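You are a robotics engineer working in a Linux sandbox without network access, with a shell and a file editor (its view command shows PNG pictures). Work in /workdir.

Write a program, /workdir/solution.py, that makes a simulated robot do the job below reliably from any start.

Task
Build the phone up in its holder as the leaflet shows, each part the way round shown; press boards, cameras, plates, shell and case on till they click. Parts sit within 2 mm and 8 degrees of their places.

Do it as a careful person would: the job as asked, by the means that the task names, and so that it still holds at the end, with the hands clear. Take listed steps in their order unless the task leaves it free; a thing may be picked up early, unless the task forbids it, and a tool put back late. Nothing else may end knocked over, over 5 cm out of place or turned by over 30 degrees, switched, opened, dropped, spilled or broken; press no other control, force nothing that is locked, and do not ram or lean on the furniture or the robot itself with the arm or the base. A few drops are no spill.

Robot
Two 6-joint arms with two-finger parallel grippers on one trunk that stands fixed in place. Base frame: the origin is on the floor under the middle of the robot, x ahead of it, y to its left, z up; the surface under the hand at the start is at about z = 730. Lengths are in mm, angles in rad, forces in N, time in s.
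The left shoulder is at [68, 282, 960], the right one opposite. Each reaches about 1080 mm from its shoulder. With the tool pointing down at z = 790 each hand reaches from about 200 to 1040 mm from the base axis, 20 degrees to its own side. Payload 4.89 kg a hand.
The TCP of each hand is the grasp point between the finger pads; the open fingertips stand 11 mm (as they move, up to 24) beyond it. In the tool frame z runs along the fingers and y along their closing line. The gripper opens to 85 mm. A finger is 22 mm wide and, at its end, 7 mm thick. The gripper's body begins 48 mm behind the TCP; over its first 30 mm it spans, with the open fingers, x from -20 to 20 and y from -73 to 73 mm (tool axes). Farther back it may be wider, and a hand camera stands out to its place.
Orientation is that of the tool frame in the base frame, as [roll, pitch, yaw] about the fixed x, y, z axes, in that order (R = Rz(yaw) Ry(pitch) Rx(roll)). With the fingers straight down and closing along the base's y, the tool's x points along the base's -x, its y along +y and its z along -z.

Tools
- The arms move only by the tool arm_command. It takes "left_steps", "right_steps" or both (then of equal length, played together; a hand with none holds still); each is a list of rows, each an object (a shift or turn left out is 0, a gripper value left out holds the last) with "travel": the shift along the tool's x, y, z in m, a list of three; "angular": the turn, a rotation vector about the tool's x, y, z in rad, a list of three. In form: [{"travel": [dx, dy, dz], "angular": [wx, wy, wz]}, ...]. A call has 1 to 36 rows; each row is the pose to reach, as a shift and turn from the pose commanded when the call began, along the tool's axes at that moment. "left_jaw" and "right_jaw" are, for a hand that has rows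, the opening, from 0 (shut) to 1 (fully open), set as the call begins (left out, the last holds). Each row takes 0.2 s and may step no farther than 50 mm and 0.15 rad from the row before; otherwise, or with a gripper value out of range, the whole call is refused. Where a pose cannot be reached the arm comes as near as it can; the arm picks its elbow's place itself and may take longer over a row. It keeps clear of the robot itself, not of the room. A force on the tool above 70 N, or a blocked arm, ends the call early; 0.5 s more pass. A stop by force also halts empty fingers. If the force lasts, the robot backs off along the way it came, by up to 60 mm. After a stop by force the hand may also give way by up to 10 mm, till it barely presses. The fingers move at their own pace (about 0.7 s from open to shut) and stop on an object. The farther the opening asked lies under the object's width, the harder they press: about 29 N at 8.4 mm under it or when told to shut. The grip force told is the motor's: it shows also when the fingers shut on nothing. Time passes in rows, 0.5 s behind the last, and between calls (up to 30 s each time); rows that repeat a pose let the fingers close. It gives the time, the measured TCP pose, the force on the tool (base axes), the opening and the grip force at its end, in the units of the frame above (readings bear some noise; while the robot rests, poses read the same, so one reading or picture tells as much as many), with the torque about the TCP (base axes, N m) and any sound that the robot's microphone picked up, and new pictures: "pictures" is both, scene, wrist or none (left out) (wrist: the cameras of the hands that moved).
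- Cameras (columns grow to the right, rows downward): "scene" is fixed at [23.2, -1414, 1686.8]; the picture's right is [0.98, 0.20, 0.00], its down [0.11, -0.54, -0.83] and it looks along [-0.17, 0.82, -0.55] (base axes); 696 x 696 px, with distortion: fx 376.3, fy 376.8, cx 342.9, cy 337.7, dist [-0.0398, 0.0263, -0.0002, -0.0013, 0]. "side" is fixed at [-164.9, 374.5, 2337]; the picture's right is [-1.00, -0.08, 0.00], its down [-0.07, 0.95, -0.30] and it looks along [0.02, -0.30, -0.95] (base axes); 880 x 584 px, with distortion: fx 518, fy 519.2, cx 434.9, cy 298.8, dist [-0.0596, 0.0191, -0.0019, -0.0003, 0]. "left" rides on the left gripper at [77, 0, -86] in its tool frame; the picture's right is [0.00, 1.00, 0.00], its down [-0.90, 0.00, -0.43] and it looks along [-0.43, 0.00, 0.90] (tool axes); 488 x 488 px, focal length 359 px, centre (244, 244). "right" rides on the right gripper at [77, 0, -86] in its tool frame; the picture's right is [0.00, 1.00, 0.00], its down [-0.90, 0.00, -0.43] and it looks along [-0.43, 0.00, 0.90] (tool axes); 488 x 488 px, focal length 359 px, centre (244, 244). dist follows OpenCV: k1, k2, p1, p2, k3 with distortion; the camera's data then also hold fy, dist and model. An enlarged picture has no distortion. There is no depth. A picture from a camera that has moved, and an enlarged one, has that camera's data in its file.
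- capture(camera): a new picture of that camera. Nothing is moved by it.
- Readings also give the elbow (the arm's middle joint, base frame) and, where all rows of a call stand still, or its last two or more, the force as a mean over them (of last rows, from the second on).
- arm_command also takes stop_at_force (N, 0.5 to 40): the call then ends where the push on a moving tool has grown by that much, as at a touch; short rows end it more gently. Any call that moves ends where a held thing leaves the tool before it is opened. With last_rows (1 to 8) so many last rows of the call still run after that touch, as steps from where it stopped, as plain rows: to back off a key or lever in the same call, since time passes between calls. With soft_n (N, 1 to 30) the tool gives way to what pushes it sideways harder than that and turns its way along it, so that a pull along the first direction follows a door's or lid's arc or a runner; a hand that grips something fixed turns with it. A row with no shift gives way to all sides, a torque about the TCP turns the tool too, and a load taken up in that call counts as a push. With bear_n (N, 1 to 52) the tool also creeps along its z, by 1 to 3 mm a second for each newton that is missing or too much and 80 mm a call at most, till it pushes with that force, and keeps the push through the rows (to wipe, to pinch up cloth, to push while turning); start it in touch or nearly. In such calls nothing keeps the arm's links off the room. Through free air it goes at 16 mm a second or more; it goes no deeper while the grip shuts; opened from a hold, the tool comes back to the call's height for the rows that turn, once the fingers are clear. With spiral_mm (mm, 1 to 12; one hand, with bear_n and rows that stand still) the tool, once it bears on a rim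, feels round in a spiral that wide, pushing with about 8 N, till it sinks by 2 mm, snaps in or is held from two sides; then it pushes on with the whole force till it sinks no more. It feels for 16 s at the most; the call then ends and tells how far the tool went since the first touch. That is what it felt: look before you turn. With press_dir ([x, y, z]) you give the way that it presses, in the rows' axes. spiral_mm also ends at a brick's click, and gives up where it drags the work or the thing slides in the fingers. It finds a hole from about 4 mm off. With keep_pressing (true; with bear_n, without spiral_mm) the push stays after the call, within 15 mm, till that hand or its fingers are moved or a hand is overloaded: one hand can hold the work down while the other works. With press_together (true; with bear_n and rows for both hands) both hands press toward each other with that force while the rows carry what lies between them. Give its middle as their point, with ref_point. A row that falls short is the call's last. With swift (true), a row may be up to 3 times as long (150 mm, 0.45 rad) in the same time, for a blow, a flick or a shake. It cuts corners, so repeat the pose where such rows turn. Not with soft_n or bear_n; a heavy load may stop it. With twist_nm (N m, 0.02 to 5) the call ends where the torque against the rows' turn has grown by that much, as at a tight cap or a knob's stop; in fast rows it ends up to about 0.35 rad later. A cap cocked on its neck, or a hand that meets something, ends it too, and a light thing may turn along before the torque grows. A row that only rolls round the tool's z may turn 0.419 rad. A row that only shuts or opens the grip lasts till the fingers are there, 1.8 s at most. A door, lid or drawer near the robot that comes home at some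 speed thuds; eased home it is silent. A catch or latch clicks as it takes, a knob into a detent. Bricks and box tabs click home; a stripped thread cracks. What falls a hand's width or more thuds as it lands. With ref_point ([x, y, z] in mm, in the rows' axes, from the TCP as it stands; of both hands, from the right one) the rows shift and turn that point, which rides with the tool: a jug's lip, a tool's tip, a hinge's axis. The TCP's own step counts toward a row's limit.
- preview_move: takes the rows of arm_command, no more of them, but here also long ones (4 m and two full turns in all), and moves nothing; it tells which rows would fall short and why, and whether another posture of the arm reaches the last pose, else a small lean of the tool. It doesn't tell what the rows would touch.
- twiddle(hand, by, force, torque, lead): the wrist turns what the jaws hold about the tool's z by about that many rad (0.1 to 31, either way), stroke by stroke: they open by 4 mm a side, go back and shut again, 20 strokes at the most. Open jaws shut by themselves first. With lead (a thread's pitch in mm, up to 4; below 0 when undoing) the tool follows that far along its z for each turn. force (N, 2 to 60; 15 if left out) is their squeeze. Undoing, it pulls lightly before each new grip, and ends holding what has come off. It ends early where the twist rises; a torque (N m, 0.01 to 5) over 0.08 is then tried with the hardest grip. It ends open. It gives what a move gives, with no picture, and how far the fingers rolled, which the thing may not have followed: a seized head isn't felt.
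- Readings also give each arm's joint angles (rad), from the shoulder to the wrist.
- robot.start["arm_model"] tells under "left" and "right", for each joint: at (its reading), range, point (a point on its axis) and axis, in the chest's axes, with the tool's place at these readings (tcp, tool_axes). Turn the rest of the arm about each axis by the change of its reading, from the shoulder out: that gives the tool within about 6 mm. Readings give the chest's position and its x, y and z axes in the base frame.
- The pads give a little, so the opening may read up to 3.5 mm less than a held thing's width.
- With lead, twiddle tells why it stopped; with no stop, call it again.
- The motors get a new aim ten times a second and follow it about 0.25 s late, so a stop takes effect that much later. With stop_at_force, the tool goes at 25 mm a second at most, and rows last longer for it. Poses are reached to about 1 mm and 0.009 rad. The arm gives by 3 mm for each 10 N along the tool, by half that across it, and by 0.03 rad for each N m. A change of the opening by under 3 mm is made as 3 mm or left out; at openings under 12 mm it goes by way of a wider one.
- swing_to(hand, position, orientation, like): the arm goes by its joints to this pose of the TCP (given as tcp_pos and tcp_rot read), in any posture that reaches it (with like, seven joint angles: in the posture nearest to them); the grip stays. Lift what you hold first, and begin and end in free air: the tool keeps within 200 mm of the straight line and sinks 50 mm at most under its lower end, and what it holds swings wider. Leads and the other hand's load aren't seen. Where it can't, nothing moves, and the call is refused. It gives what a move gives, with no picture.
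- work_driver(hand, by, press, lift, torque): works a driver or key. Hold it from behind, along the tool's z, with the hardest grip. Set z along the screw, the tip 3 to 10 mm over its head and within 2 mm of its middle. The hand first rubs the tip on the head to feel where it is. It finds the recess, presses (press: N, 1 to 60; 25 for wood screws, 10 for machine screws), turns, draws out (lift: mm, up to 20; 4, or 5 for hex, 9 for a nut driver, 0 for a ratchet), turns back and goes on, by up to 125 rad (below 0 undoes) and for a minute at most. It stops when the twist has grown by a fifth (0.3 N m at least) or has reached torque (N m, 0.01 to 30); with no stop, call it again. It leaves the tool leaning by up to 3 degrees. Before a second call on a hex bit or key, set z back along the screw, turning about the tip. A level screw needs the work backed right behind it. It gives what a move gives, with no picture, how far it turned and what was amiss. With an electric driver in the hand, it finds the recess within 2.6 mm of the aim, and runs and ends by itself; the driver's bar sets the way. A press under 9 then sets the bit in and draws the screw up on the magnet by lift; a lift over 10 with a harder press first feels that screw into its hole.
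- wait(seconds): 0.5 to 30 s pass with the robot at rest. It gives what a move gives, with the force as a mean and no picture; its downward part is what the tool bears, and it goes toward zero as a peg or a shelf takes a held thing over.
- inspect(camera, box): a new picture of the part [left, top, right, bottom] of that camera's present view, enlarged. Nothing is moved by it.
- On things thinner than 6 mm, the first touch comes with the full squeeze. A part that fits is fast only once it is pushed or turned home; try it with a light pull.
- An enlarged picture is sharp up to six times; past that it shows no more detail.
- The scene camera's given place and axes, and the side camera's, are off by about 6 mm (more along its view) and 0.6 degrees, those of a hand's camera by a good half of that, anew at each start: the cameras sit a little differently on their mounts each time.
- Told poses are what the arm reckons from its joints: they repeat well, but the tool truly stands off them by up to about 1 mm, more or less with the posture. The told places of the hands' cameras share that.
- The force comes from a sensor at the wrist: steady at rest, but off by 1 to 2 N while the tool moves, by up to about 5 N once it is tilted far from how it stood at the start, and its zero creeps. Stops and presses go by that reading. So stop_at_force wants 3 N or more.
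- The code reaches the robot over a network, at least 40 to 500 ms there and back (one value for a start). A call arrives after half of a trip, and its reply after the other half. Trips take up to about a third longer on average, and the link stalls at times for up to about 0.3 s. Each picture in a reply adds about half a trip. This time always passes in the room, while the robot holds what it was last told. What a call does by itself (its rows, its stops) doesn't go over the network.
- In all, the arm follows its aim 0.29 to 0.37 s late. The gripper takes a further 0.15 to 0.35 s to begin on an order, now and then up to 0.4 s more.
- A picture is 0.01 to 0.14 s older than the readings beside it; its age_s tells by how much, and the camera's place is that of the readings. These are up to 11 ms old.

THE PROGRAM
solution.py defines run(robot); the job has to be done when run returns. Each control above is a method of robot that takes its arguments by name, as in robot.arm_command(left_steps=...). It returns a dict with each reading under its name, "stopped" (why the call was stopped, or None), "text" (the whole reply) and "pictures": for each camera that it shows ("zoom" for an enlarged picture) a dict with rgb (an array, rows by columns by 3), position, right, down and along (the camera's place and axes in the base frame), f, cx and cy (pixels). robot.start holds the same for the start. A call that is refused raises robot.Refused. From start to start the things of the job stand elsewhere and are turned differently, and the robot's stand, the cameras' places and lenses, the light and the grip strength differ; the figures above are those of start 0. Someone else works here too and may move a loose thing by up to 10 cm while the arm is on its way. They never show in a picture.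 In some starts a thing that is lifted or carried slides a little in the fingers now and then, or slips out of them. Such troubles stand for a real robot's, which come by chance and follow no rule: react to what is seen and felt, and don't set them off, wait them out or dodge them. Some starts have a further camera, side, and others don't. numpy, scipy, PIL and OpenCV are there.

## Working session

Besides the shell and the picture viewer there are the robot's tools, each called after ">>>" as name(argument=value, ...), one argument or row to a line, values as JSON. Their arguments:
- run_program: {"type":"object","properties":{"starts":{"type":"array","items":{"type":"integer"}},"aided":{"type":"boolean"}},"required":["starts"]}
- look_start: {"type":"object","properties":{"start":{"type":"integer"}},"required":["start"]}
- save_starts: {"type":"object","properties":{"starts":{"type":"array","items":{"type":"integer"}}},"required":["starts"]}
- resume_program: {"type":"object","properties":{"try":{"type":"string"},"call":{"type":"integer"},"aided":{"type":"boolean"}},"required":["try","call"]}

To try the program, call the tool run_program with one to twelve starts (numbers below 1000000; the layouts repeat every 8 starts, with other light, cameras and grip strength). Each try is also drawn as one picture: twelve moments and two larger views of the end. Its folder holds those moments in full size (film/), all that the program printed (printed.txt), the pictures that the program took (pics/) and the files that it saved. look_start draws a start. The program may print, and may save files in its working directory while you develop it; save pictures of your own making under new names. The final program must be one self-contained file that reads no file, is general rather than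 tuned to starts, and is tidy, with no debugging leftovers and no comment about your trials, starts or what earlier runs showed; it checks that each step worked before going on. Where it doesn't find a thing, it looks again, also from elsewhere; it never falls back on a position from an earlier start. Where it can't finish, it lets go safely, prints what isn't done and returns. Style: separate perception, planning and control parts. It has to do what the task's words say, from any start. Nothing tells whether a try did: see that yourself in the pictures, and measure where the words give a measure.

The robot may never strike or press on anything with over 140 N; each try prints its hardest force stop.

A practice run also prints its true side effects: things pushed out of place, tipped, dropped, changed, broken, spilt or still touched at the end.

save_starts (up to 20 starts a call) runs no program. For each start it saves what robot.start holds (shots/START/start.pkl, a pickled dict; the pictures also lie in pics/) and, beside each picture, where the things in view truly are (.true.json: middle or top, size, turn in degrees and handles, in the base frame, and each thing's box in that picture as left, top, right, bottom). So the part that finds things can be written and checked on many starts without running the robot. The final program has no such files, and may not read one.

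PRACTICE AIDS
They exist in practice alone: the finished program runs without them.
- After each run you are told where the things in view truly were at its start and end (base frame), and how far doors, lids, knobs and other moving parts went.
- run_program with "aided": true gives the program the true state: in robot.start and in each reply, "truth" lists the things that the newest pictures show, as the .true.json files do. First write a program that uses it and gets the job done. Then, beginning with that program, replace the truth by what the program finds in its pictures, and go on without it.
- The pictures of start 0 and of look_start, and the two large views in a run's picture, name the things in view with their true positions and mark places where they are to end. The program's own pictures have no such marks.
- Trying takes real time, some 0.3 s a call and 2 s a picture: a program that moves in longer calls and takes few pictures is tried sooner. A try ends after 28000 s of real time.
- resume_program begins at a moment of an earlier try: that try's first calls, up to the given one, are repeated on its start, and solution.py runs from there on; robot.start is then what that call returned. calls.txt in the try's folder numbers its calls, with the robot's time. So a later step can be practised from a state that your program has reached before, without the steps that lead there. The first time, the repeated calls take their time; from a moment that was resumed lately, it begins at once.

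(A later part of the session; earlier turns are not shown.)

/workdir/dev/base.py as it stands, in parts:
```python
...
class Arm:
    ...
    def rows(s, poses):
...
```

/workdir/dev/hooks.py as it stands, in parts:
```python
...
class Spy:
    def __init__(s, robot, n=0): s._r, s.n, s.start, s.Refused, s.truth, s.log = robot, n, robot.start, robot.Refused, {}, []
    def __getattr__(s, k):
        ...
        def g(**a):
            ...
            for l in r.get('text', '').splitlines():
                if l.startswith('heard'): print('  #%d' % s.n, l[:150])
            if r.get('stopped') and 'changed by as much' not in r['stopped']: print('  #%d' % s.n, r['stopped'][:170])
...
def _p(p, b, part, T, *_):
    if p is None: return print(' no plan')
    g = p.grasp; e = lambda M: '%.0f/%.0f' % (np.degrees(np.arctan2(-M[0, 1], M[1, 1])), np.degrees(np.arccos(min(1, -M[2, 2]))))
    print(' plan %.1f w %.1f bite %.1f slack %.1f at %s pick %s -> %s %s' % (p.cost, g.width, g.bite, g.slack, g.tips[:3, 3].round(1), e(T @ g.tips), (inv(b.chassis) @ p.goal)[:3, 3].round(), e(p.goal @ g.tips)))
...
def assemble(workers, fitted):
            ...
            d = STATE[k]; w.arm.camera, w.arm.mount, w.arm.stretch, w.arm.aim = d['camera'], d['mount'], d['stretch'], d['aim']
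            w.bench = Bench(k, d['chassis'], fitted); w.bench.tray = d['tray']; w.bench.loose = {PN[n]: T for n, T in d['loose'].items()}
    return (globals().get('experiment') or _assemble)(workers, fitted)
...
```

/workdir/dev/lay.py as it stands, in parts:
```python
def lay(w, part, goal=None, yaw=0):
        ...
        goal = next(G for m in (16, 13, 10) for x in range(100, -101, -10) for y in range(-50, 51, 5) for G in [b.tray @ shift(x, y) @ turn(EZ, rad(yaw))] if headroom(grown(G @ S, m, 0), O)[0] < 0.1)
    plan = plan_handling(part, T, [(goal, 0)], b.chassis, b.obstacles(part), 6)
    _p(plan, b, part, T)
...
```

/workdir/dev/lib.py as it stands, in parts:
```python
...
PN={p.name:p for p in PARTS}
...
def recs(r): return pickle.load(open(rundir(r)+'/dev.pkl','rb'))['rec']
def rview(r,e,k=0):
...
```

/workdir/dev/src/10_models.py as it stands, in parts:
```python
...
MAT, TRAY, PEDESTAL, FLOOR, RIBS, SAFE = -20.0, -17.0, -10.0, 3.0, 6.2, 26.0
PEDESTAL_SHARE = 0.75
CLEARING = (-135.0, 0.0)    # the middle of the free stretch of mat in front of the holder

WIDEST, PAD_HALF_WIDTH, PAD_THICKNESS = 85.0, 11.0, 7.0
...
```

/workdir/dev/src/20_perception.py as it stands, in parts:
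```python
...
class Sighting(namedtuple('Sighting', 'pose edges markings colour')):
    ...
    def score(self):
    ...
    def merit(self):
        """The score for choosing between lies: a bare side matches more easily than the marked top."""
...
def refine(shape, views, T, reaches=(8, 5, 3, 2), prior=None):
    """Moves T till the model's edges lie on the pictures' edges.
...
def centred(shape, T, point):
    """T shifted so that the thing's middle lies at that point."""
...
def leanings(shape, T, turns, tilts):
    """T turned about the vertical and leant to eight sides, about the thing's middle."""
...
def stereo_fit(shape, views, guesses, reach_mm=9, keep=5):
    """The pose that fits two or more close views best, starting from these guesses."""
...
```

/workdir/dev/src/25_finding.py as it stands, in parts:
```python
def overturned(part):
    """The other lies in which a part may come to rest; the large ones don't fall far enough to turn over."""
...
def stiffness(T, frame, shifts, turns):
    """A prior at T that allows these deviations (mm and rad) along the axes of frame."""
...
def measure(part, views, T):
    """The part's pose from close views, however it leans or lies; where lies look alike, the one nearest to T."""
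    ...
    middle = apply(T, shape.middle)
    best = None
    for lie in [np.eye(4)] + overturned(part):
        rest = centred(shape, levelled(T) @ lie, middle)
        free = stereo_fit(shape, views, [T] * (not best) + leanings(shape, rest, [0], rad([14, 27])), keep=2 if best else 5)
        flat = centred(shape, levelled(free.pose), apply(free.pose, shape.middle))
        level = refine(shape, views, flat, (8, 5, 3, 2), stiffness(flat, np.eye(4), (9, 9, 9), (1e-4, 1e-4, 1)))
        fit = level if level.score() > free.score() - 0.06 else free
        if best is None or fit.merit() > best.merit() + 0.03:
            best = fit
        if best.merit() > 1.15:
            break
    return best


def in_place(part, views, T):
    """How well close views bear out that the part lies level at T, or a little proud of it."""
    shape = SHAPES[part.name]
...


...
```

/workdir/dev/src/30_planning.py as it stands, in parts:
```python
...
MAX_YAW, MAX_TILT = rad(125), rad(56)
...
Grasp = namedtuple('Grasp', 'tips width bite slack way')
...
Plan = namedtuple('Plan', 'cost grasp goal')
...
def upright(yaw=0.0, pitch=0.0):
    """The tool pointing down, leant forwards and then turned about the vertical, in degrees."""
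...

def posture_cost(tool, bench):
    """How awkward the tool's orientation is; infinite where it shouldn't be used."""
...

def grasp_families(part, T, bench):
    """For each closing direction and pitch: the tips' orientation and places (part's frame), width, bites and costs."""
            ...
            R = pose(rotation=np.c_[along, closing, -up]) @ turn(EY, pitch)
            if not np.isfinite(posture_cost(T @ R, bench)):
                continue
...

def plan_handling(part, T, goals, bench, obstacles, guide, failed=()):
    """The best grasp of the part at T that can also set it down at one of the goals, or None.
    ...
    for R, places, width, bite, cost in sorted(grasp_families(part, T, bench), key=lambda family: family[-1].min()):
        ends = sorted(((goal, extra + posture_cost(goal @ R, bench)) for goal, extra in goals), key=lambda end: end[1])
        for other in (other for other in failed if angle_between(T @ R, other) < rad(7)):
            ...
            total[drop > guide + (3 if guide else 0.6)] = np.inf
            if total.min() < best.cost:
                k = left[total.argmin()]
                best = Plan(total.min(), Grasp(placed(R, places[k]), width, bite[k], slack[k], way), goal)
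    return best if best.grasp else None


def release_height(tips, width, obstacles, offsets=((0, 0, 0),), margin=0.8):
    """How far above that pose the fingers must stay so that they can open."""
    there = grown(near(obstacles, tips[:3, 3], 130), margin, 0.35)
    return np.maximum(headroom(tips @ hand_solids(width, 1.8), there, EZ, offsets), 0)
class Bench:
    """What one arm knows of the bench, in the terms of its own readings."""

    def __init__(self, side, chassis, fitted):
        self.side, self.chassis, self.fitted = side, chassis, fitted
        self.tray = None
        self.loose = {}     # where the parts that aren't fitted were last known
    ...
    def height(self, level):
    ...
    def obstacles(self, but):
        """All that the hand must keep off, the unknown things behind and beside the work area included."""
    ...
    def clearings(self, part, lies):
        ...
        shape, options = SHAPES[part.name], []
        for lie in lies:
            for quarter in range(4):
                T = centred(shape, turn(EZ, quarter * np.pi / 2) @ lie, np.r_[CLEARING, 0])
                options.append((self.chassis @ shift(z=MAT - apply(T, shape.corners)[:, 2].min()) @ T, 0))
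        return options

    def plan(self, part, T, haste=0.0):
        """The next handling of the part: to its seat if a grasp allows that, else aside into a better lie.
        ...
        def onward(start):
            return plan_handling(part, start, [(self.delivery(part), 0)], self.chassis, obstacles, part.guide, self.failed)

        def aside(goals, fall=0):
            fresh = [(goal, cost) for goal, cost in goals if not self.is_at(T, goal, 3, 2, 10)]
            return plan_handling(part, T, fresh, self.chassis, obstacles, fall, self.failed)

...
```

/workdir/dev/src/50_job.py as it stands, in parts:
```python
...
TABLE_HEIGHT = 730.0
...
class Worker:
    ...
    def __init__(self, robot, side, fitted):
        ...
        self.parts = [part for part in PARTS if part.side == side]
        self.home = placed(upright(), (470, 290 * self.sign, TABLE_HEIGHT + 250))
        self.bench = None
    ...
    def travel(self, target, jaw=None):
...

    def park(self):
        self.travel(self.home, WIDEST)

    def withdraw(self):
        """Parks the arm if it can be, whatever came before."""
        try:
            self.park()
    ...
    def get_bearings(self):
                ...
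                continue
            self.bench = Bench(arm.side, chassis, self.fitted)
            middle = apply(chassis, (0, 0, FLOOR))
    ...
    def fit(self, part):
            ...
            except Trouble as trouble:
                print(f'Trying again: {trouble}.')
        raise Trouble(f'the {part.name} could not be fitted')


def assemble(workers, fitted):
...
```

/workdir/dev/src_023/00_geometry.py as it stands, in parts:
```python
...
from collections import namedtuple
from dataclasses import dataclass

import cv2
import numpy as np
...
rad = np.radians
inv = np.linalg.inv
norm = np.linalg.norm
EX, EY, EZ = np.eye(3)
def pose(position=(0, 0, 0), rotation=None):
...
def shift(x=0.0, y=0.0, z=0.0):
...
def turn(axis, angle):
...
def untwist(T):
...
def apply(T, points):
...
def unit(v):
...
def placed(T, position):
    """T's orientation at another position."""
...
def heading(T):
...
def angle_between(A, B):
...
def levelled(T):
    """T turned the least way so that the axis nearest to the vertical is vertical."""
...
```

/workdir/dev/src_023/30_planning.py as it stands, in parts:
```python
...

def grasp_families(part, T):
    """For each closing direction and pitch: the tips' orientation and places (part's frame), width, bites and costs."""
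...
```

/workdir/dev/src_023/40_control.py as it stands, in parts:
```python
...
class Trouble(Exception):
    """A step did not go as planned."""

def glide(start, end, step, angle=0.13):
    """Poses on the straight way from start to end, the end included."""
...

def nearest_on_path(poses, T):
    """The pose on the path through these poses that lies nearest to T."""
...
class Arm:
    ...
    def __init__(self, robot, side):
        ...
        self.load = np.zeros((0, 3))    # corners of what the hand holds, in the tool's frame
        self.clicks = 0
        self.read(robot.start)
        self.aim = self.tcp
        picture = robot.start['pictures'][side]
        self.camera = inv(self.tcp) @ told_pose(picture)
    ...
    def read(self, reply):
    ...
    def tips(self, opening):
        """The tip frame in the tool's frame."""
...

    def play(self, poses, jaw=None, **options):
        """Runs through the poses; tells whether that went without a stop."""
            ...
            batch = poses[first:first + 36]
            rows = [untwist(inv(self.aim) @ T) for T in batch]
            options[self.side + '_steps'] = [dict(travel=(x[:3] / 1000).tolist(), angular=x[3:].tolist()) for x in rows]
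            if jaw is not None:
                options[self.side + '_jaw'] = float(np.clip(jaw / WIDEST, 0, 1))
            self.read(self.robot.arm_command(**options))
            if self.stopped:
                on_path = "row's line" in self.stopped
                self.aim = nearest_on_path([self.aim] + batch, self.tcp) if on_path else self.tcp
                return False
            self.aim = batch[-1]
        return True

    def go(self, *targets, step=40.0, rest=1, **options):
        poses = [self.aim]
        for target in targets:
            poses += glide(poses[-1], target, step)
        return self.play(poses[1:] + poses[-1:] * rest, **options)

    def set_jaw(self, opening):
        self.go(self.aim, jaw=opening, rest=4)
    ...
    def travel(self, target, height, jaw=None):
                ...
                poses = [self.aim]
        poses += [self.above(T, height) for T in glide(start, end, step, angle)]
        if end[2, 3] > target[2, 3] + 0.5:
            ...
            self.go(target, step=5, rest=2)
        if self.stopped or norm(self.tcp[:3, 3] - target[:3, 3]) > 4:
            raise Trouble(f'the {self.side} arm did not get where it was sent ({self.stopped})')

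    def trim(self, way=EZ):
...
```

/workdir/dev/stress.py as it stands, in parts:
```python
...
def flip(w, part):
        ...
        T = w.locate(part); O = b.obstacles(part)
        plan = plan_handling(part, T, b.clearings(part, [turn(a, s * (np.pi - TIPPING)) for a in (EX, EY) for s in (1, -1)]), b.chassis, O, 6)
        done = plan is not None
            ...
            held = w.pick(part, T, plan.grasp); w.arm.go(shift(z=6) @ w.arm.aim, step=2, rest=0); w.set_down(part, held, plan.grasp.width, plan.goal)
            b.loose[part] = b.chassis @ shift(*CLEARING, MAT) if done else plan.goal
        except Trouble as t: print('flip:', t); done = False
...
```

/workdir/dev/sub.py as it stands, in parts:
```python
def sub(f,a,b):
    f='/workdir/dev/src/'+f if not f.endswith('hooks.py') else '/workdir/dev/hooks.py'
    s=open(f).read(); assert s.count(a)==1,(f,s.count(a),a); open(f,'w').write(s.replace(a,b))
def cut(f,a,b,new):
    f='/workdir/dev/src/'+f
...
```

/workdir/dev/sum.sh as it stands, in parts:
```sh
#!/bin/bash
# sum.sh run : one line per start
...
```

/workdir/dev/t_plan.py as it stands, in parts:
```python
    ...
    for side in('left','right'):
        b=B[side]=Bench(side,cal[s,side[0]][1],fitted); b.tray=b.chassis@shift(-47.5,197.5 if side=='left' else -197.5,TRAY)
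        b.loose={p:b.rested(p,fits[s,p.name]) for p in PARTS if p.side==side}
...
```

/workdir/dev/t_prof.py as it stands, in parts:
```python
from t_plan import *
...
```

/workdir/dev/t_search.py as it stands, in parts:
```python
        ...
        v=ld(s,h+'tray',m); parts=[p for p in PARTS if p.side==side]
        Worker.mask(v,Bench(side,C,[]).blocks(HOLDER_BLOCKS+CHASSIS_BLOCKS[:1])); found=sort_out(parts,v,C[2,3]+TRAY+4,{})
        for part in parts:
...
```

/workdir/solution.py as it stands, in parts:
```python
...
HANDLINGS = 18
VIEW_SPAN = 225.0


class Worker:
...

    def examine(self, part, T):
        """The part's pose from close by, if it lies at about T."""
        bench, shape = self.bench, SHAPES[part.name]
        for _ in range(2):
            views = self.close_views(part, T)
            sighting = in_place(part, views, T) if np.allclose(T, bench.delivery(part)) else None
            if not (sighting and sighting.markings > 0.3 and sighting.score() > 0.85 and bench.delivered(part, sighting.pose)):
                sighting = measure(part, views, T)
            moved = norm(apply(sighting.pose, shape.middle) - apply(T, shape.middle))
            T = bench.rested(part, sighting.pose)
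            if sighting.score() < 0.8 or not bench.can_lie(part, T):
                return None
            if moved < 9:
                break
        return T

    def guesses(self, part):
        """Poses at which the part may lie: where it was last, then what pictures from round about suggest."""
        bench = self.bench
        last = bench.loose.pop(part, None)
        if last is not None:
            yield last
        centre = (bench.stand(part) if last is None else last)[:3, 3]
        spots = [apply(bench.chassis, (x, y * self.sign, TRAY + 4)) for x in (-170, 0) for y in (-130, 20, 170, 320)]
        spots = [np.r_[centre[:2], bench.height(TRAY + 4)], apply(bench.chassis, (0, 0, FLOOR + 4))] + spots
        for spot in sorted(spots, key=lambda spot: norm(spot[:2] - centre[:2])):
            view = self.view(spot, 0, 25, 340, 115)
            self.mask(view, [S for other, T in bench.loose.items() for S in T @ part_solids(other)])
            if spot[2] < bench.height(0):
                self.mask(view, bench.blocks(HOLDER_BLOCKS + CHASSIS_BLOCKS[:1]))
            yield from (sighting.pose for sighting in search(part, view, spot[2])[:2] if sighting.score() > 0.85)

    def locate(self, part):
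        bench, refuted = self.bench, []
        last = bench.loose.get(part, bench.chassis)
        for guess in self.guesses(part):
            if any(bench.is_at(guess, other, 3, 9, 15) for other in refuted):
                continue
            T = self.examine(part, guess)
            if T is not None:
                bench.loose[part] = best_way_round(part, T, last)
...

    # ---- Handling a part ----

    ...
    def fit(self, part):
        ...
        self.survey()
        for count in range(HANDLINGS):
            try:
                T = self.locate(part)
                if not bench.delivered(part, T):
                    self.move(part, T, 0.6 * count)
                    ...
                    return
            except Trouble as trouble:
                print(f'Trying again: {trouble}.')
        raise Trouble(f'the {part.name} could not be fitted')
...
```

View /workdir/pics/a.png

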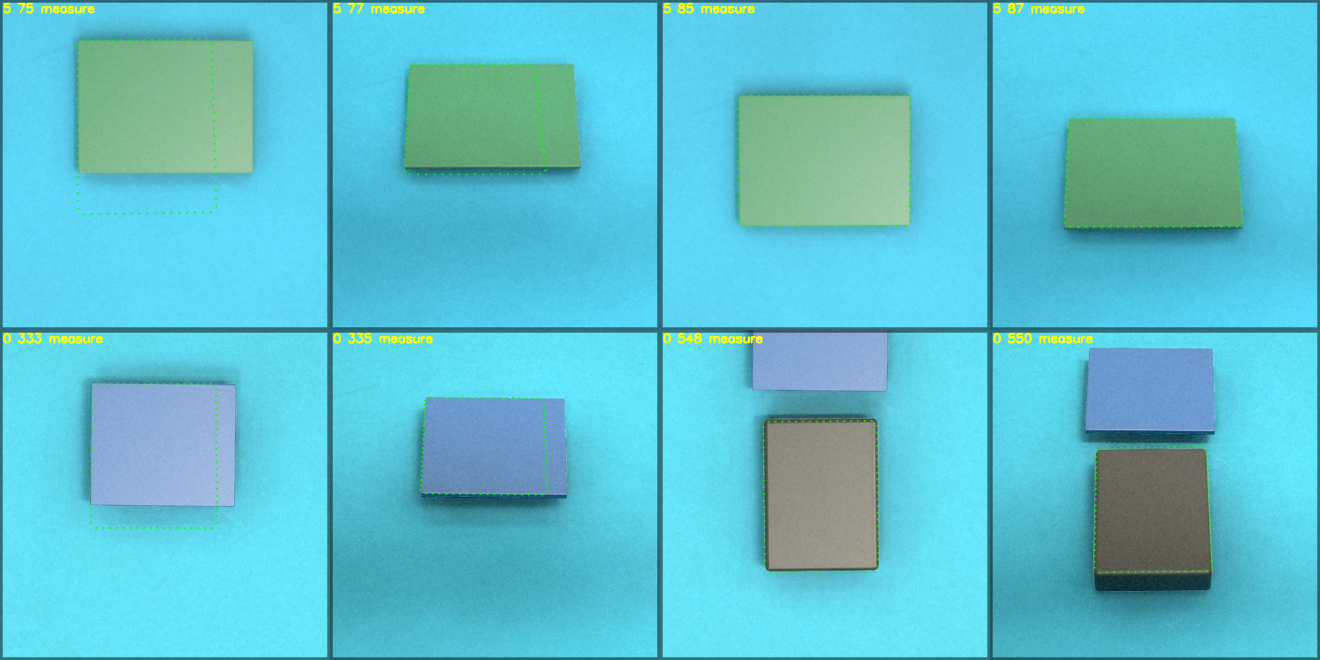

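```bash
cd /workdir/dev && python - <<'EOF'
from sub import *
cut(F,"    best = None\n    for lie in","def in_place(",'''    best = None
    for turns, lie in product(([0], np.arange(1, 12 // part.ways) * np.pi / 6), [np.eye(4)] + overturned(part)):
        if best and (best.merit() > 1.15 or any(turns) and best.edges > 0.7):
            break
        rest = centred(shape, levelled(T) @ lie, middle)
        guesses = leanings(shape, rest, turns, rad([20] if any(turns) else [14, 27]))
        free = stereo_fit(shape, views, [T] * (not best) + guesses, keep=3 if best else 5)
        flat = centred(shape, levelled(free.pose), apply(free.pose, shape.middle))
        level = refine(shape, views, flat, (8, 5, 3, 2), stiffness(flat, np.eye(4), (9, 9, 9), (1e-4, 1e-4, 1)))
        fit = level if level.score() > free.score() - 0.06 else free
        if best is None or fit.merit() > best.merit() + 0.03:
            best = fit
    return best


''')
sub('00_geometry.py',"from dataclasses import dataclass\n","from dataclasses import dataclass\nfrom itertools import product\n")
# planning
cut(PL,"def posture_cost(","def grasp_families(",'''def attitude(tool):
    """The tool's orientation as a lean about x and about y, after a turn about the vertical."""
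    lean = unit(np.cross(tool[:3, 2], EZ)) * np.arccos(np.clip(-tool[2, 2], -1, 1))
    return np.r_[lean[:2], heading(turn(lean, -1) @ tool @ inv(upright()))]


def posture_cost(tool):
    """How awkward the tool's orientation is; infinite where it shouldn't be used."""
    lean = np.arccos(np.clip(-tool[2, 2], -1, 1))
    yaw = abs(np.arctan2(-tool[0, 1] - tool[1, 0], tool[1, 1] - tool[0, 0]))
    return 1.5 * lean + 1.5 * lean ** 2 + 0.2 * yaw if lean < MAX_TILT and yaw < MAX_YAW else np.inf


''')
s=open('/workdir/dev/src/'+PL).read()
s=s.replace("posture_cost(T @ R, bench)","posture_cost(T @ R)").replace("posture_cost(goal @ R, bench)","posture_cost(goal @ R)").replace("grasp_families(part, T, bench)","grasp_families(part, T)")
s=s.replace("self.chassis, obstacles, part.guide, self.failed)","obstacles, part.guide, self.reachable, self.failed)").replace("self.chassis, obstacles, fall, self.failed)","obstacles, fall, self.reachable, self.failed)")
open('/workdir/dev/src/'+PL,'w').write(s)
sub(PL,"def plan_handling(part, T, goals, bench, obstacles, guide, failed=()):","def plan_handling(part, T, goals, obstacles, guide, reachable, failed=()):")
sub(PL,"""            if total.min() < best.cost:
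                k = left[total.argmin()]
                best = Plan(total.min(), Grasp(placed(R, places[k]), width, bite[k], slack[k], way), goal)
""","""            k = left[total.argmin()]
            grasp = Grasp(placed(R, places[k]), width, bite[k], slack[k], way)
            if total.min() < best.cost:
                if not reachable(T @ grasp.tips):
                    break
                if reachable(goal @ grasp.tips):
                    best = Plan(total.min(), grasp, goal)
""")
sub(PL,"""    def __init__(self, side, chassis, fitted):
        self.side, self.chassis, self.fitted = side, chassis, fitted
""","""    def __init__(self, side, chassis, fitted, reachable):
        self.side, self.chassis, self.fitted, self.reachable = side, chassis, fitted, reachable
""")
sub(PL,"""        for lie in lies:
            for quarter in range(4):
                T = centred(shape, turn(EZ, quarter * np.pi / 2) @ lie, np.r_[CLEARING, 0])
                options.append((self.chassis @ shift(z=MAT - apply(T, shape.corners)[:, 2].min()) @ T, 0))
        return options
""","""        for lie, eighth, x in product(lies, range(8), CLEARING):
            T = centred(shape, turn(EZ, eighth * np.pi / 4) @ lie, np.array([x, 0, 0]))
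            options.append((self.chassis @ shift(z=MAT - apply(T, shape.corners)[:, 2].min()) @ T, 0))
        return options
""")
sub(M,"CLEARING = (-135.0, 0.0)    # the middle of the free stretch of mat in front of the holder","CLEARING = (-135.0, -95.0)  # places along x on the free stretch of mat in front of the holder")
# control
sub(C,"def nearest_on_path(",'''def sweep(start, end, step, angle):
    """As glide, for a tool that points downwards: it turns by way of its usual heading, not round the back."""
    a, b = (np.r_[T[:3, 3], attitude(T)] for T in (start, end))
    count = int(np.ceil(max(1, norm((b - a)[:3]) / step, (norm((b - a)[3:5]) + abs(b[5] - a[5])) / angle)))
    return [placed(turn(np.r_[x[3:5], 0], 1) @ turn(EZ, x[5]) @ upright(), x[:3]) for x in np.linspace(a, b, count + 1)[1:]]


def nearest_on_path(''')
sub(C,"""        self.clicks = 0
""","""        self.clicks = 0
        self.reach = {}                 # which steep poses the arm can take
        self.posture = list(robot.start[side + '_joint angles'])
""")
sub(C,"""    def play(self, poses""","""    def rows(self, poses):
        steps = (untwist(inv(self.aim) @ T) for T in poses)
        return {self.side + '_steps': [dict(travel=(x[:3] / 1000).tolist(), angular=x[3:].tolist()) for x in steps]}

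    def reachable(self, tips):
        \"\"\"Whether the arm can bring the fingertips to that pose, with some lean to spare.\"\"\"
        x = attitude(tips)
        if norm(x[:2]) < rad(30) and abs(x[2]) < rad(100):
            return True
        key = (*np.round(tips[:3, 3] / 25), *np.round(x / 0.1))
        if key not in self.reach:
            further = placed(turn(np.r_[x[:2], 0], 0.08) @ tips, tips[:3, 3]) @ inv(self.tips(20))
            path = sweep(self.aim, shift(z=50) @ further, 60, 0.25) + [further]
            self.reach[key] = 'fall short' not in self.robot.preview_move(**self.rows(path))['text']
        return self.reach[key]

    def play(self, poses""")
sub(C,"""            rows = [untwist(inv(self.aim) @ T) for T in batch]
            options[self.side + '_steps'] = [dict(travel=(x[:3] / 1000).tolist(), angular=x[3:].tolist()) for x in rows]
""","""            options.update(self.rows(batch))
""")
sub(C,"for T in glide(start, end, step, angle)]","for T in sweep(start, end, step, angle)]")
sub(C,"""        if self.stopped or norm(self.tcp[:3, 3] - target[:3, 3]) > 4:
            raise Trouble(f'the {self.side} arm did not get where it was sent ({self.stopped})')
""","""        if self.stopped:
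            raise Trouble(f'the {self.side} arm was {self.stopped.partition(";")[0]}')
        if norm(self.tcp[:3, 3] - target[:3, 3]) > 4 or angle_between(self.tcp, target) > 0.05:
            self.aim = self.tcp
            raise OutOfReach(f'the {self.side} arm did not get where it was sent')

    def unwind(self, target):
        \"\"\"Rises and swings to the target in the posture that the arm had at the start.\"\"\"
        self.go(shift(z=120) @ self.aim, step=20)
        angles = Rotation.from_matrix(target[:3, :3]).as_euler('xyz')
        self.read(self.robot.swing_to(hand=self.side, position=target[:3, 3].tolist(), orientation=angles.tolist(), like=self.posture))
        self.aim = self.tcp
        self.go(target)
""")
sub(C,"def glide(",'''class OutOfReach(Trouble):
    """The arm fell short of a pose."""


def glide(''')
sub(J,"(470, 290 * self.sign, TABLE_HEIGHT + 250)","(470, 400 * self.sign, TABLE_HEIGHT + 280)")
sub(J,"Bench(arm.side, chassis, self.fitted)","Bench(arm.side, chassis, self.fitted, arm.reachable)")
sub(J,"""    def park(self):
        self.travel(self.home, WIDEST)
""","""    def park(self):
        try:
            self.travel(self.home, WIDEST)
        except OutOfReach:
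            self.arm.unwind(self.home)
""")
sub(J,"""                print(f'Trying again: {trouble}.')
""","""                print(f'Trying again: {trouble}.')
                if isinstance(trouble, OutOfReach):
                    self.park()
""")
sub('hooks.py',"Bench(k, d['chassis'], fitted)","Bench(k, d['chassis'], fitted, w.arm.reachable)")
sub('hooks.py',"                if l.startswith('heard')","                if l.startswith('heard') or (k == 'arm_command' and 'short' in l)")
sub('hooks.py',"print('  #%d' % s.n, l[:150])","print('  #%d' % s.n, l[:170])")
sub('hooks.py',"    e = lambda" if 0 else "e = lambda M: '%.0f/%.0f' % (np.degrees(np.arctan2(-M[0, 1], M[1, 1])), np.degrees(np.arccos(min(1, -M[2, 2]))))","e = lambda M: '%.0f/%.0f' % (np.degrees(attitude(M)[2]), np.degrees(np.arccos(min(1, -M[2, 2]))) * np.sign(M[2, 0] + 1e-6))")
for f in ('stress.py','lay.py','t_plan.py','t_prof.py','t_search.py'):
    s=open(f).read()
    s=s.replace("b.chassis, O, 6)","O, 6, b.reachable)").replace("b.chassis, b.obstacles(part), 6)","b.obstacles(part), 6, b.reachable)").replace("[1],fitted)","[1],fitted,lambda T:True)").replace("[1],[])","[1],[],lambda T:True)").replace("Bench(side,C,[])","Bench(side,C,[],None)").replace("b.chassis @ shift(*CLEARING, MAT) if done","placed(b.chassis, np.r_[plan.goal[:2, 3], b.height(MAT)]) if done")
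    open(f,'w').write(s)
EOF
cat > t_tmp.py <<'EOF'
from lib import *
for y,p in ((0,0),(90,50),(-120,-30),(30,20)):
    T=upright(y,p); x=attitude(T); print(np.degrees(x), np.degrees(np.arctan2(-T[0,1]-T[1,0],T[1,1]-T[0,0])), np.allclose(sweep(upright(),T,9,.1)[-1],T))
P=[upright(-120,50)]; P+=sweep(P[0],upright(110,-50),9,.14); print(max(angle_between(a,b) for a,b in zip(P,P[1:])),len(P))
for r,c in (('025_start5',77),('025_start0',335)):
    e=[e for e in recs(r) if e['calls'][-1]==c and e['kind']=='measure'][0]; t0=time.time(); s=measure(PN[e['part']],[rview(r,e,k) for k in (0,1)],e['T']); print(s[1:],time.time()-t0)
import collections
D=collections.defaultdict(list)
for s in range(32,40):
    for e in recs('023_start%d'%s):
        if e['kind']=='measure': D[e['part']].append(round(e['score'][0]+.5*e['score'][1],2))
for k,v in D.items(): print(k,[float(x) for x in sorted(v)[:5]])
EOF
python t_tmp.py
```

```text
[ 0. -0.  0.] -0.0 True
[-50.   0.  90.] 90.0 True
[ -25.98   15.   -120.  ] -119.99999999999999 True
[-10.    17.32  30.  ] 29.999999999999996 True
0.11173276502989929 35
(np.float64(0.9141509015415387), np.float64(0.9141509015415387), np.float64(0.8069733938757602)) 2.721534490585327
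(np.float64(0.7751594786118451), np.float64(0.7751594786118451), np.float64(0.5896563883352636)) 2.400529146194458
main board [1.18, 1.21, 1.24, 1.26, 1.26]
large camera [1.1, 1.1, 1.1, 1.13, 1.13]
small camera [1.22, 1.23, 1.23, 1.25, 1.27]
vibration motor [1.05, 1.07, 1.08, 1.12, 1.13]
earpiece [1.22, 1.23, 1.3, 1.32, 1.33]
charging board [1.09, 1.11, 1.11, 1.14, 1.15]
loudspeaker [1.26, 1.3, 1.32, 1.34, 1.34]
battery [1.23, 1.24, 1.28, 1.29, 1.32]
board shield [1.28, 1.33, 1.34, 1.35, 1.35]
antenna plate [1.31, 1.34, 1.35, 1.35, 1.36]
rear shell [0.59, 1.25, 1.3, 1.34, 1.35]
SIM carrier [0.33, 0.37, 1.08, 1.1, 1.15]
bumper case [1.25, 1.3, 1.31, 1.33, 1.34]
```

```bash
cd /workdir/dev && python - <<'EOF'
from sub import *
cut(J,"    def examine(","    # ---- Handling a part",'''    def examine(self, part, T):
        """How well close views bear out that the part lies at about T, and its pose there."""
        bench, shape = self.bench, SHAPES[part.name]
        for _ in range(2):
            views = self.close_views(part, T)
            if np.allclose(T, bench.delivery(part)):
                sighting = in_place(part, views, T)
                if sighting.markings > 0.3 and sighting.score() > 0.85 and bench.delivered(part, sighting.pose):
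                    return CERTAIN, sighting.pose
            sighting = measure(part, views, T)
            moved = norm(apply(sighting.pose, shape.middle) - apply(T, shape.middle))
            T = bench.rested(part, sighting.pose)
            if sighting.score() < 0.6 or moved < 9:
                break
        return sighting.score() * bench.can_lie(part, T), T

    def guesses(self, part):
        """Poses at which the part may lie: where it was last, then what pictures from round about suggest."""
        bench = self.bench
        last = bench.loose.pop(part, None)
        if last is not None:
            yield last
        centre = (bench.stand(part) if last is None else last)[:3, 3]
        spots = [apply(bench.chassis, (x, y * self.sign, TRAY + 4)) for x in (-170, 0, 110) for y in (-130, 20, 170, 320)]
        spots = [np.r_[centre[:2], bench.height(TRAY + 4)], apply(bench.chassis, (0, 0, FLOOR + 4))] + spots
        for yaw in (0, 40 * self.sign):
            for spot in sorted(spots, key=lambda spot: norm(spot[:2] - centre[:2])):
                view = self.view(spot, yaw, 25, 340, 115)
                self.mask(view, [S for other, T in bench.loose.items() for S in T @ part_solids(other)])
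                if spot[2] < bench.height(0):
                    self.mask(view, bench.blocks(HOLDER_BLOCKS + CHASSIS_BLOCKS[:1]))
                yield from (sighting.pose for sighting in search(part, view, spot[2])[:3] if sighting.score() > 0.85)

    def locate(self, part):
        """The part's pose: the first that close views leave in no doubt, or else the likeliest."""
        bench, tried, best = self.bench, [], (0.8, None)
        last = bench.loose.get(part, bench.chassis)
        for guess in self.guesses(part):
            if not any(bench.is_at(guess, other, 3, 9, 15) for other in tried):
                tried.append(guess)
                best = max(best, self.examine(part, guess), key=lambda result: result[0])
            if best[0] >= CERTAIN:
                break
        if best[1] is None:
            raise Lost(f'the {part.name} is not to be found')
        bench.loose[part] = best_way_round(part, best[1], last)
        return bench.loose[part]

''')
sub(J,"VIEW_SPAN = 225.0\n","CERTAIN = 0.95      # the score from which a close sighting is believed at once\nVIEW_SPAN = 225.0\n")
sub(J,"""        for count in range(HANDLINGS):
            try:
                T = self.locate(part)
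""","""        for count in range(HANDLINGS):
            try:
                T = self.locate(part)
""")
sub(J,"""            except Trouble as trouble:
                print(f'Trying again""","""            except Lost:
                raise
            except Trouble as trouble:
                print(f'Trying again""")
sub(C,"def glide(",'''class Lost(Trouble):
    """A part is nowhere to be seen."""


def glide(''')
EOF
python build.py hooks.py stress.py "FLIP=('main board','charging board','loudspeaker','board shield','antenna plate','SIM carrier')" && python -c "import ast;ast.parse(open('/workdir/solution.py').read())"
```

```text
(no output)
```

>>> run_program(
  starts=[0,5,6],
  aided=true,
)

```text
start 0: the program ran to its end; ended at 2945 s after 1812 calls; force stops 0; side effects: none; picture: runs/027_start0/film.png
truly, at the start (base frame, mm): vibration motor middle [440.0, 140.0, 743.0], turned -90.0 degrees; earpiece middle [583.0, 247.0, 736.0], turned -97.0 degrees; loudspeaker middle [481.0, 217.0, 736.0], turned -92.0 degrees; lithium battery middle [630.0, -165.0, 743.0], turned -90.0 degrees; sim carrier middle [630.0, -250.0, 741.0], turned -90.0 degrees; main board middle [530.0, 195.0, 741.0], turned -90.0 degrees; board shield middle [602.0, 197.0, 739.0], turned -95.0 degrees; large camera middle [440.0, 195.0, 744.0], turned -90.0 degrees; small camera middle [530.0, 140.0, 743.0], turned -90.0 degrees; charging board middle [606.0, 156.0, 739.0], turned -92.0 degrees; antenna plate middle [530.0, 255.0, 741.0], turned -90.0 degrees; rear shell middle [440.0, -200.0, 743.0], turned -90.0 degrees; bumper case middle [536.0, -212.0, 745.0], turned -96.0 degrees; precision driver middle [626.0, 351.0, 795.0], turned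 -90.0 degrees; precision driver middle [626.0, 387.0, 795.0], turned -90.0 degrees; precision driver middle [662.0, 351.0, 795.0], turned -90.0 degrees
truly, at the end (base frame, mm): vibration motor middle [599.0, 30.0, 756.0], turned 90.0 degrees; earpiece middle [580.0, 58.0, 756.0], turned -92.0 degrees; loudspeaker middle [592.0, -51.0, 756.0], turned 90.0 degrees; lithium battery middle [580.0, -8.0, 756.0], turned -89.0 degrees; sim carrier middle [563.0, 39.0, 753.0], turned -90.0 degrees; main board middle [573.0, 39.0, 757.0], turned -90.0 degrees; board shield middle [417.0, 16.0, 731.0], turned -118.0 degrees; large camera middle [599.0, 54.0, 757.0], turned -90.0 degrees; small camera middle [599.0, 40.0, 756.0], turned -90.0 degrees; charging board middle [567.0, -51.0, 755.0], turned -92.0 degrees; antenna plate middle [450.0, 26.0, 731.0], turned -19.0 degrees; rear shell middle [580.0, 0.0, 759.0], turned -90.0 degrees; bumper case middle [580.0, 0.0, 758.0], turned -90.0 degrees; precision driver middle [626.0, 387.0, 795.0], turned -90.0 degrees; precision driver middle [626.0, 423.0, 795.0], turned -90.0 degrees; precision driver middle [626.0, 351.0, 795.0], turned -90.0 degrees
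................................................................................................................................................................................................................................................................................................................................................................................................................................................................................................................................................................................................................................................................................................................................................................................................................................................................................................................................................................................................................................................................................................................................................................................................................................................................................................................................................................................................................................................................................................................................................................................................................................................................................................................................................................................................................................................................................................................................................................................................................................................................................................................................................................................................................................................................................................................................................................................................................................................................................................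...................................................................................................

start 5: the program ran to its end; ended at 2333 s after 1388 calls; force stops 0; side effects: none; picture: runs/027_start5/film.png
truly, at the start (base frame, mm): earpiece middle [607.0, 250.0, 738.0], turned -61.0 degrees; loudspeaker middle [475.0, 192.0, 736.0], turned -97.0 degrees; lithium battery middle [630.0, -165.0, 743.0], turned -90.0 degrees; sim carrier middle [630.0, -250.0, 741.0], turned -90.0 degrees; main board middle [530.0, 177.0, 739.0], turned -91.0 degrees; board shield middle [620.0, 179.0, 738.0], turned -94.0 degrees; small camera middle [530.0, 140.0, 743.0], turned -90.0 degrees; charging board middle [620.0, 140.0, 742.0], turned -90.0 degrees; antenna plate middle [530.0, 255.0, 741.0], turned -90.0 degrees; rear shell middle [440.0, -200.0, 743.0], turned -90.0 degrees; bumper case middle [535.0, -200.0, 745.0], turned -90.0 degrees; precision driver middle [662.0, 351.0, 795.0], turned -90.0 degrees; precision driver middle [626.0, 351.0, 795.0], turned -90.0 degrees; precision driver middle [662.0, 387.0, 795.0], turned -90.0 degrees; precision driver middle [626.0, 387.0, 795.0], turned -90.0 degrees; precision driver middle [662.0, 423.0, 795.0], turned -90.0 degrees
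truly, at the end (base frame, mm): earpiece middle [581.0, 57.0, 756.0], turned -90.0 degrees; loudspeaker middle [592.0, -50.0, 756.0], turned 89.0 degrees; lithium battery middle [581.0, -7.0, 756.0], turned -90.0 degrees; main board middle [573.0, 39.0, 757.0], turned -90.0 degrees; board shield middle [459.0, 1.0, 731.0], turned -171.0 degrees; small camera middle [599.0, 40.0, 756.0], turned -91.0 degrees; charging board middle [567.0, -50.0, 755.0], turned -92.0 degrees; antenna plate middle [580.0, -50.0, 760.0], turned 90.0 degrees; rear shell middle [580.0, 0.0, 759.0], turned -90.0 degrees; bumper case middle [580.0, 0.0, 758.0], turned -90.0 degrees; precision driver middle [626.0, 387.0, 795.0], turned -90.0 degrees; precision driver middle [626.0, 423.0, 795.0], turned -90.0 degrees; precision driver middle [626.0, 351.0, 795.0], turned -90.0 degrees; precision driver middle [626.0, 459.0, 795.0], turned -90.0 degrees; bit ring middle [435.0, 405.0, 741.0], turned -90.0 degrees; spare bit middle [548.0, 392.0, 748.0], turned -90.0 degrees
...................................................................................................................................................................................................................................................................................................................................................................................................................................................................................................................................................................................................................................................................................................................................................................................................................................................................................................................................................................................................................................................................................................................................................................................................................................................................................................................................................................................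................................................................................................................................................................................................................................................................................................................................................................................................................................................................................................................................................................................................................................................................................................................................................................................................................................................................................................................................................................................................................................................................................................................................................................................................................

start 6: the program ran to its end; ended at 2057 s after 1269 calls; force stops 0; side effects: none; picture: runs/027_start6/film.png
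truly, at the start (base frame, mm): earpiece middle [622.0, 241.0, 736.0], turned 91.0 degrees; loudspeaker middle [445.0, 239.0, 736.0], turned -91.0 degrees; lithium battery middle [630.0, -165.0, 743.0], turned -90.0 degrees; sim carrier middle [632.0, -249.0, 741.0], turned -95.0 degrees; main board middle [539.0, 194.0, 741.0], turned -91.0 degrees; board shield middle [612.0, 195.0, 741.0], turned -91.0 degrees; small camera middle [530.0, 140.0, 743.0], turned -90.0 degrees; charging board middle [620.0, 140.0, 742.0], turned -90.0 degrees; antenna plate middle [530.0, 255.0, 741.0], turned -90.0 degrees; rear shell middle [440.0, -200.0, 743.0], turned -90.0 degrees; bumper case middle [528.0, -204.0, 745.0], turned -86.0 degrees; precision driver middle [626.0, 351.0, 795.0], turned -90.0 degrees; precision driver middle [662.0, 351.0, 795.0], turned -90.0 degrees; precision driver middle [626.0, 387.0, 795.0], turned -90.0 degrees; precision driver middle [662.0, 387.0, 795.0], turned -90.0 degrees; precision driver middle [626.0, 423.0, 795.0], turned -90.0 degrees
truly, at the end (base frame, mm): earpiece middle [580.0, 58.0, 756.0], turned -90.0 degrees; loudspeaker middle [593.0, -50.0, 756.0], turned -90.0 degrees; lithium battery middle [581.0, -7.0, 756.0], turned -90.0 degrees; sim carrier middle [563.0, 39.0, 753.0], turned -90.0 degrees; main board middle [573.0, 39.0, 757.0], turned -90.0 degrees; board shield middle [443.0, -17.0, 731.0], turned -94.0 degrees; small camera middle [599.0, 41.0, 756.0], turned -90.0 degrees; charging board middle [567.0, -50.0, 755.0], turned -91.0 degrees; antenna plate middle [580.0, -50.0, 760.0], turned 90.0 degrees; rear shell middle [580.0, 1.0, 759.0], turned -90.0 degrees; bumper case middle [580.0, 1.0,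 758.0], turned -90.0 degrees; precision driver middle [626.0, 387.0, 795.0], turned -90.0 degrees; precision driver middle [626.0, 423.0, 795.0], turned -90.0 degrees; precision driver middle [626.0, 351.0, 795.0], turned -90.0 degrees; precision driver middle [626.0, 459.0, 795.0], turned -90.0 degrees; spare bit middle [548.0, 393.0, 748.0], turned -90.0 degrees
................................................................................................................................................................................................................................................................................................................................................................................................................................................................................................................................................................................................................................................................................................................................................................................................................................................................................................................................................................................................................................................................................................................................................................................................................................................................................................................................................................................................................................................................................................................................................................................................................................................................................................................................................................................................................................................................................................................................................................................................................................................................................................................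...................................................................................................................................................................................................................................................................................................................................................................................................................................................................................
```

```bash
cd /workdir/dev && ./sum.sh 027; grep -h "^Trying\|^flip:\|short" ../runs/027_*/printed.txt | cut -c1-150 | sort | uniq -c | sort -rn | head -20
```

```text
0: |flip p|main pp!pp*|larg p*|smal p*|vibr pp!p(5.0)pp.|earp p.|flip p|char pppp*|flip p|loud pppp.|batt p.|flip p|boar pL!pL!pL!p!pL!pL!pL!pL!pL!pL!pL!p!pL!pL!pL!pL!pL!pL! GAVEUP |flip p|ante p!p!pL!pL!pL!pL!pL!pL!pL!pL!pL!pL!pL!pL!pL!pL!pL!pL! GAVEUP |rear p*|flip p|SIM pL!p!p!p!p!p!p!p!p!pL!ppp>-1|bump p.* [1812,169]
5: |flip p|main ppp*|larg p*|smal p*|vibr p.|earp pp.|flip p|char ppp*|flip p|loud ppp.|batt p.|flip p|boar pL!pL!pL!p!p!p!p!p!p!p!p!p!p!p!p!p!p!pL! GAVEUP |flip pL|ante pp!pp*|rear p.*|flip p|SIM pL!p!p!pL!p!ppp!p>14>-1|bump p.* [1388,126]
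6: |flip p|main ppp*|larg p*|smal p*|vibr p.|earp ppp.|flip p|char ppp*|flip p|loud p.|batt p.|flip pS|boar pL!pL!p!pL!pL!pL!pL!pL!pL!pL!pL!pL!pL!pL!pL!pL!pL!pL! GAVEUP |flip p|ante ppL*|rear p.*|flip p|SIM p!ppL!pLp!p>14>-1|bump p.* [1269,107]
     50 Trying again: the fingers did not close on the board shield.
     19 Trying again: the fingers did not close on the antenna plate.
     14 Trying again: the fingers did not close on the SIM carrier.
      3 Trying again: the fingers met something beside the board shield.
      2 Trying again: the SIM carrier no longer lies where it was.
      2 Trying again: the SIM carrier lies askew between the fingers.
      1 Trying again: the vibration motor is not seen between the fingers.
      1 Trying again: the right arm was stopped in row 27 (right hand): the held thing left the tool.
      1 Trying again: the main board no longer lies where it was.
      1 Trying again: the left arm was stopped in row 7 (left hand): the held thing left the tool.
```

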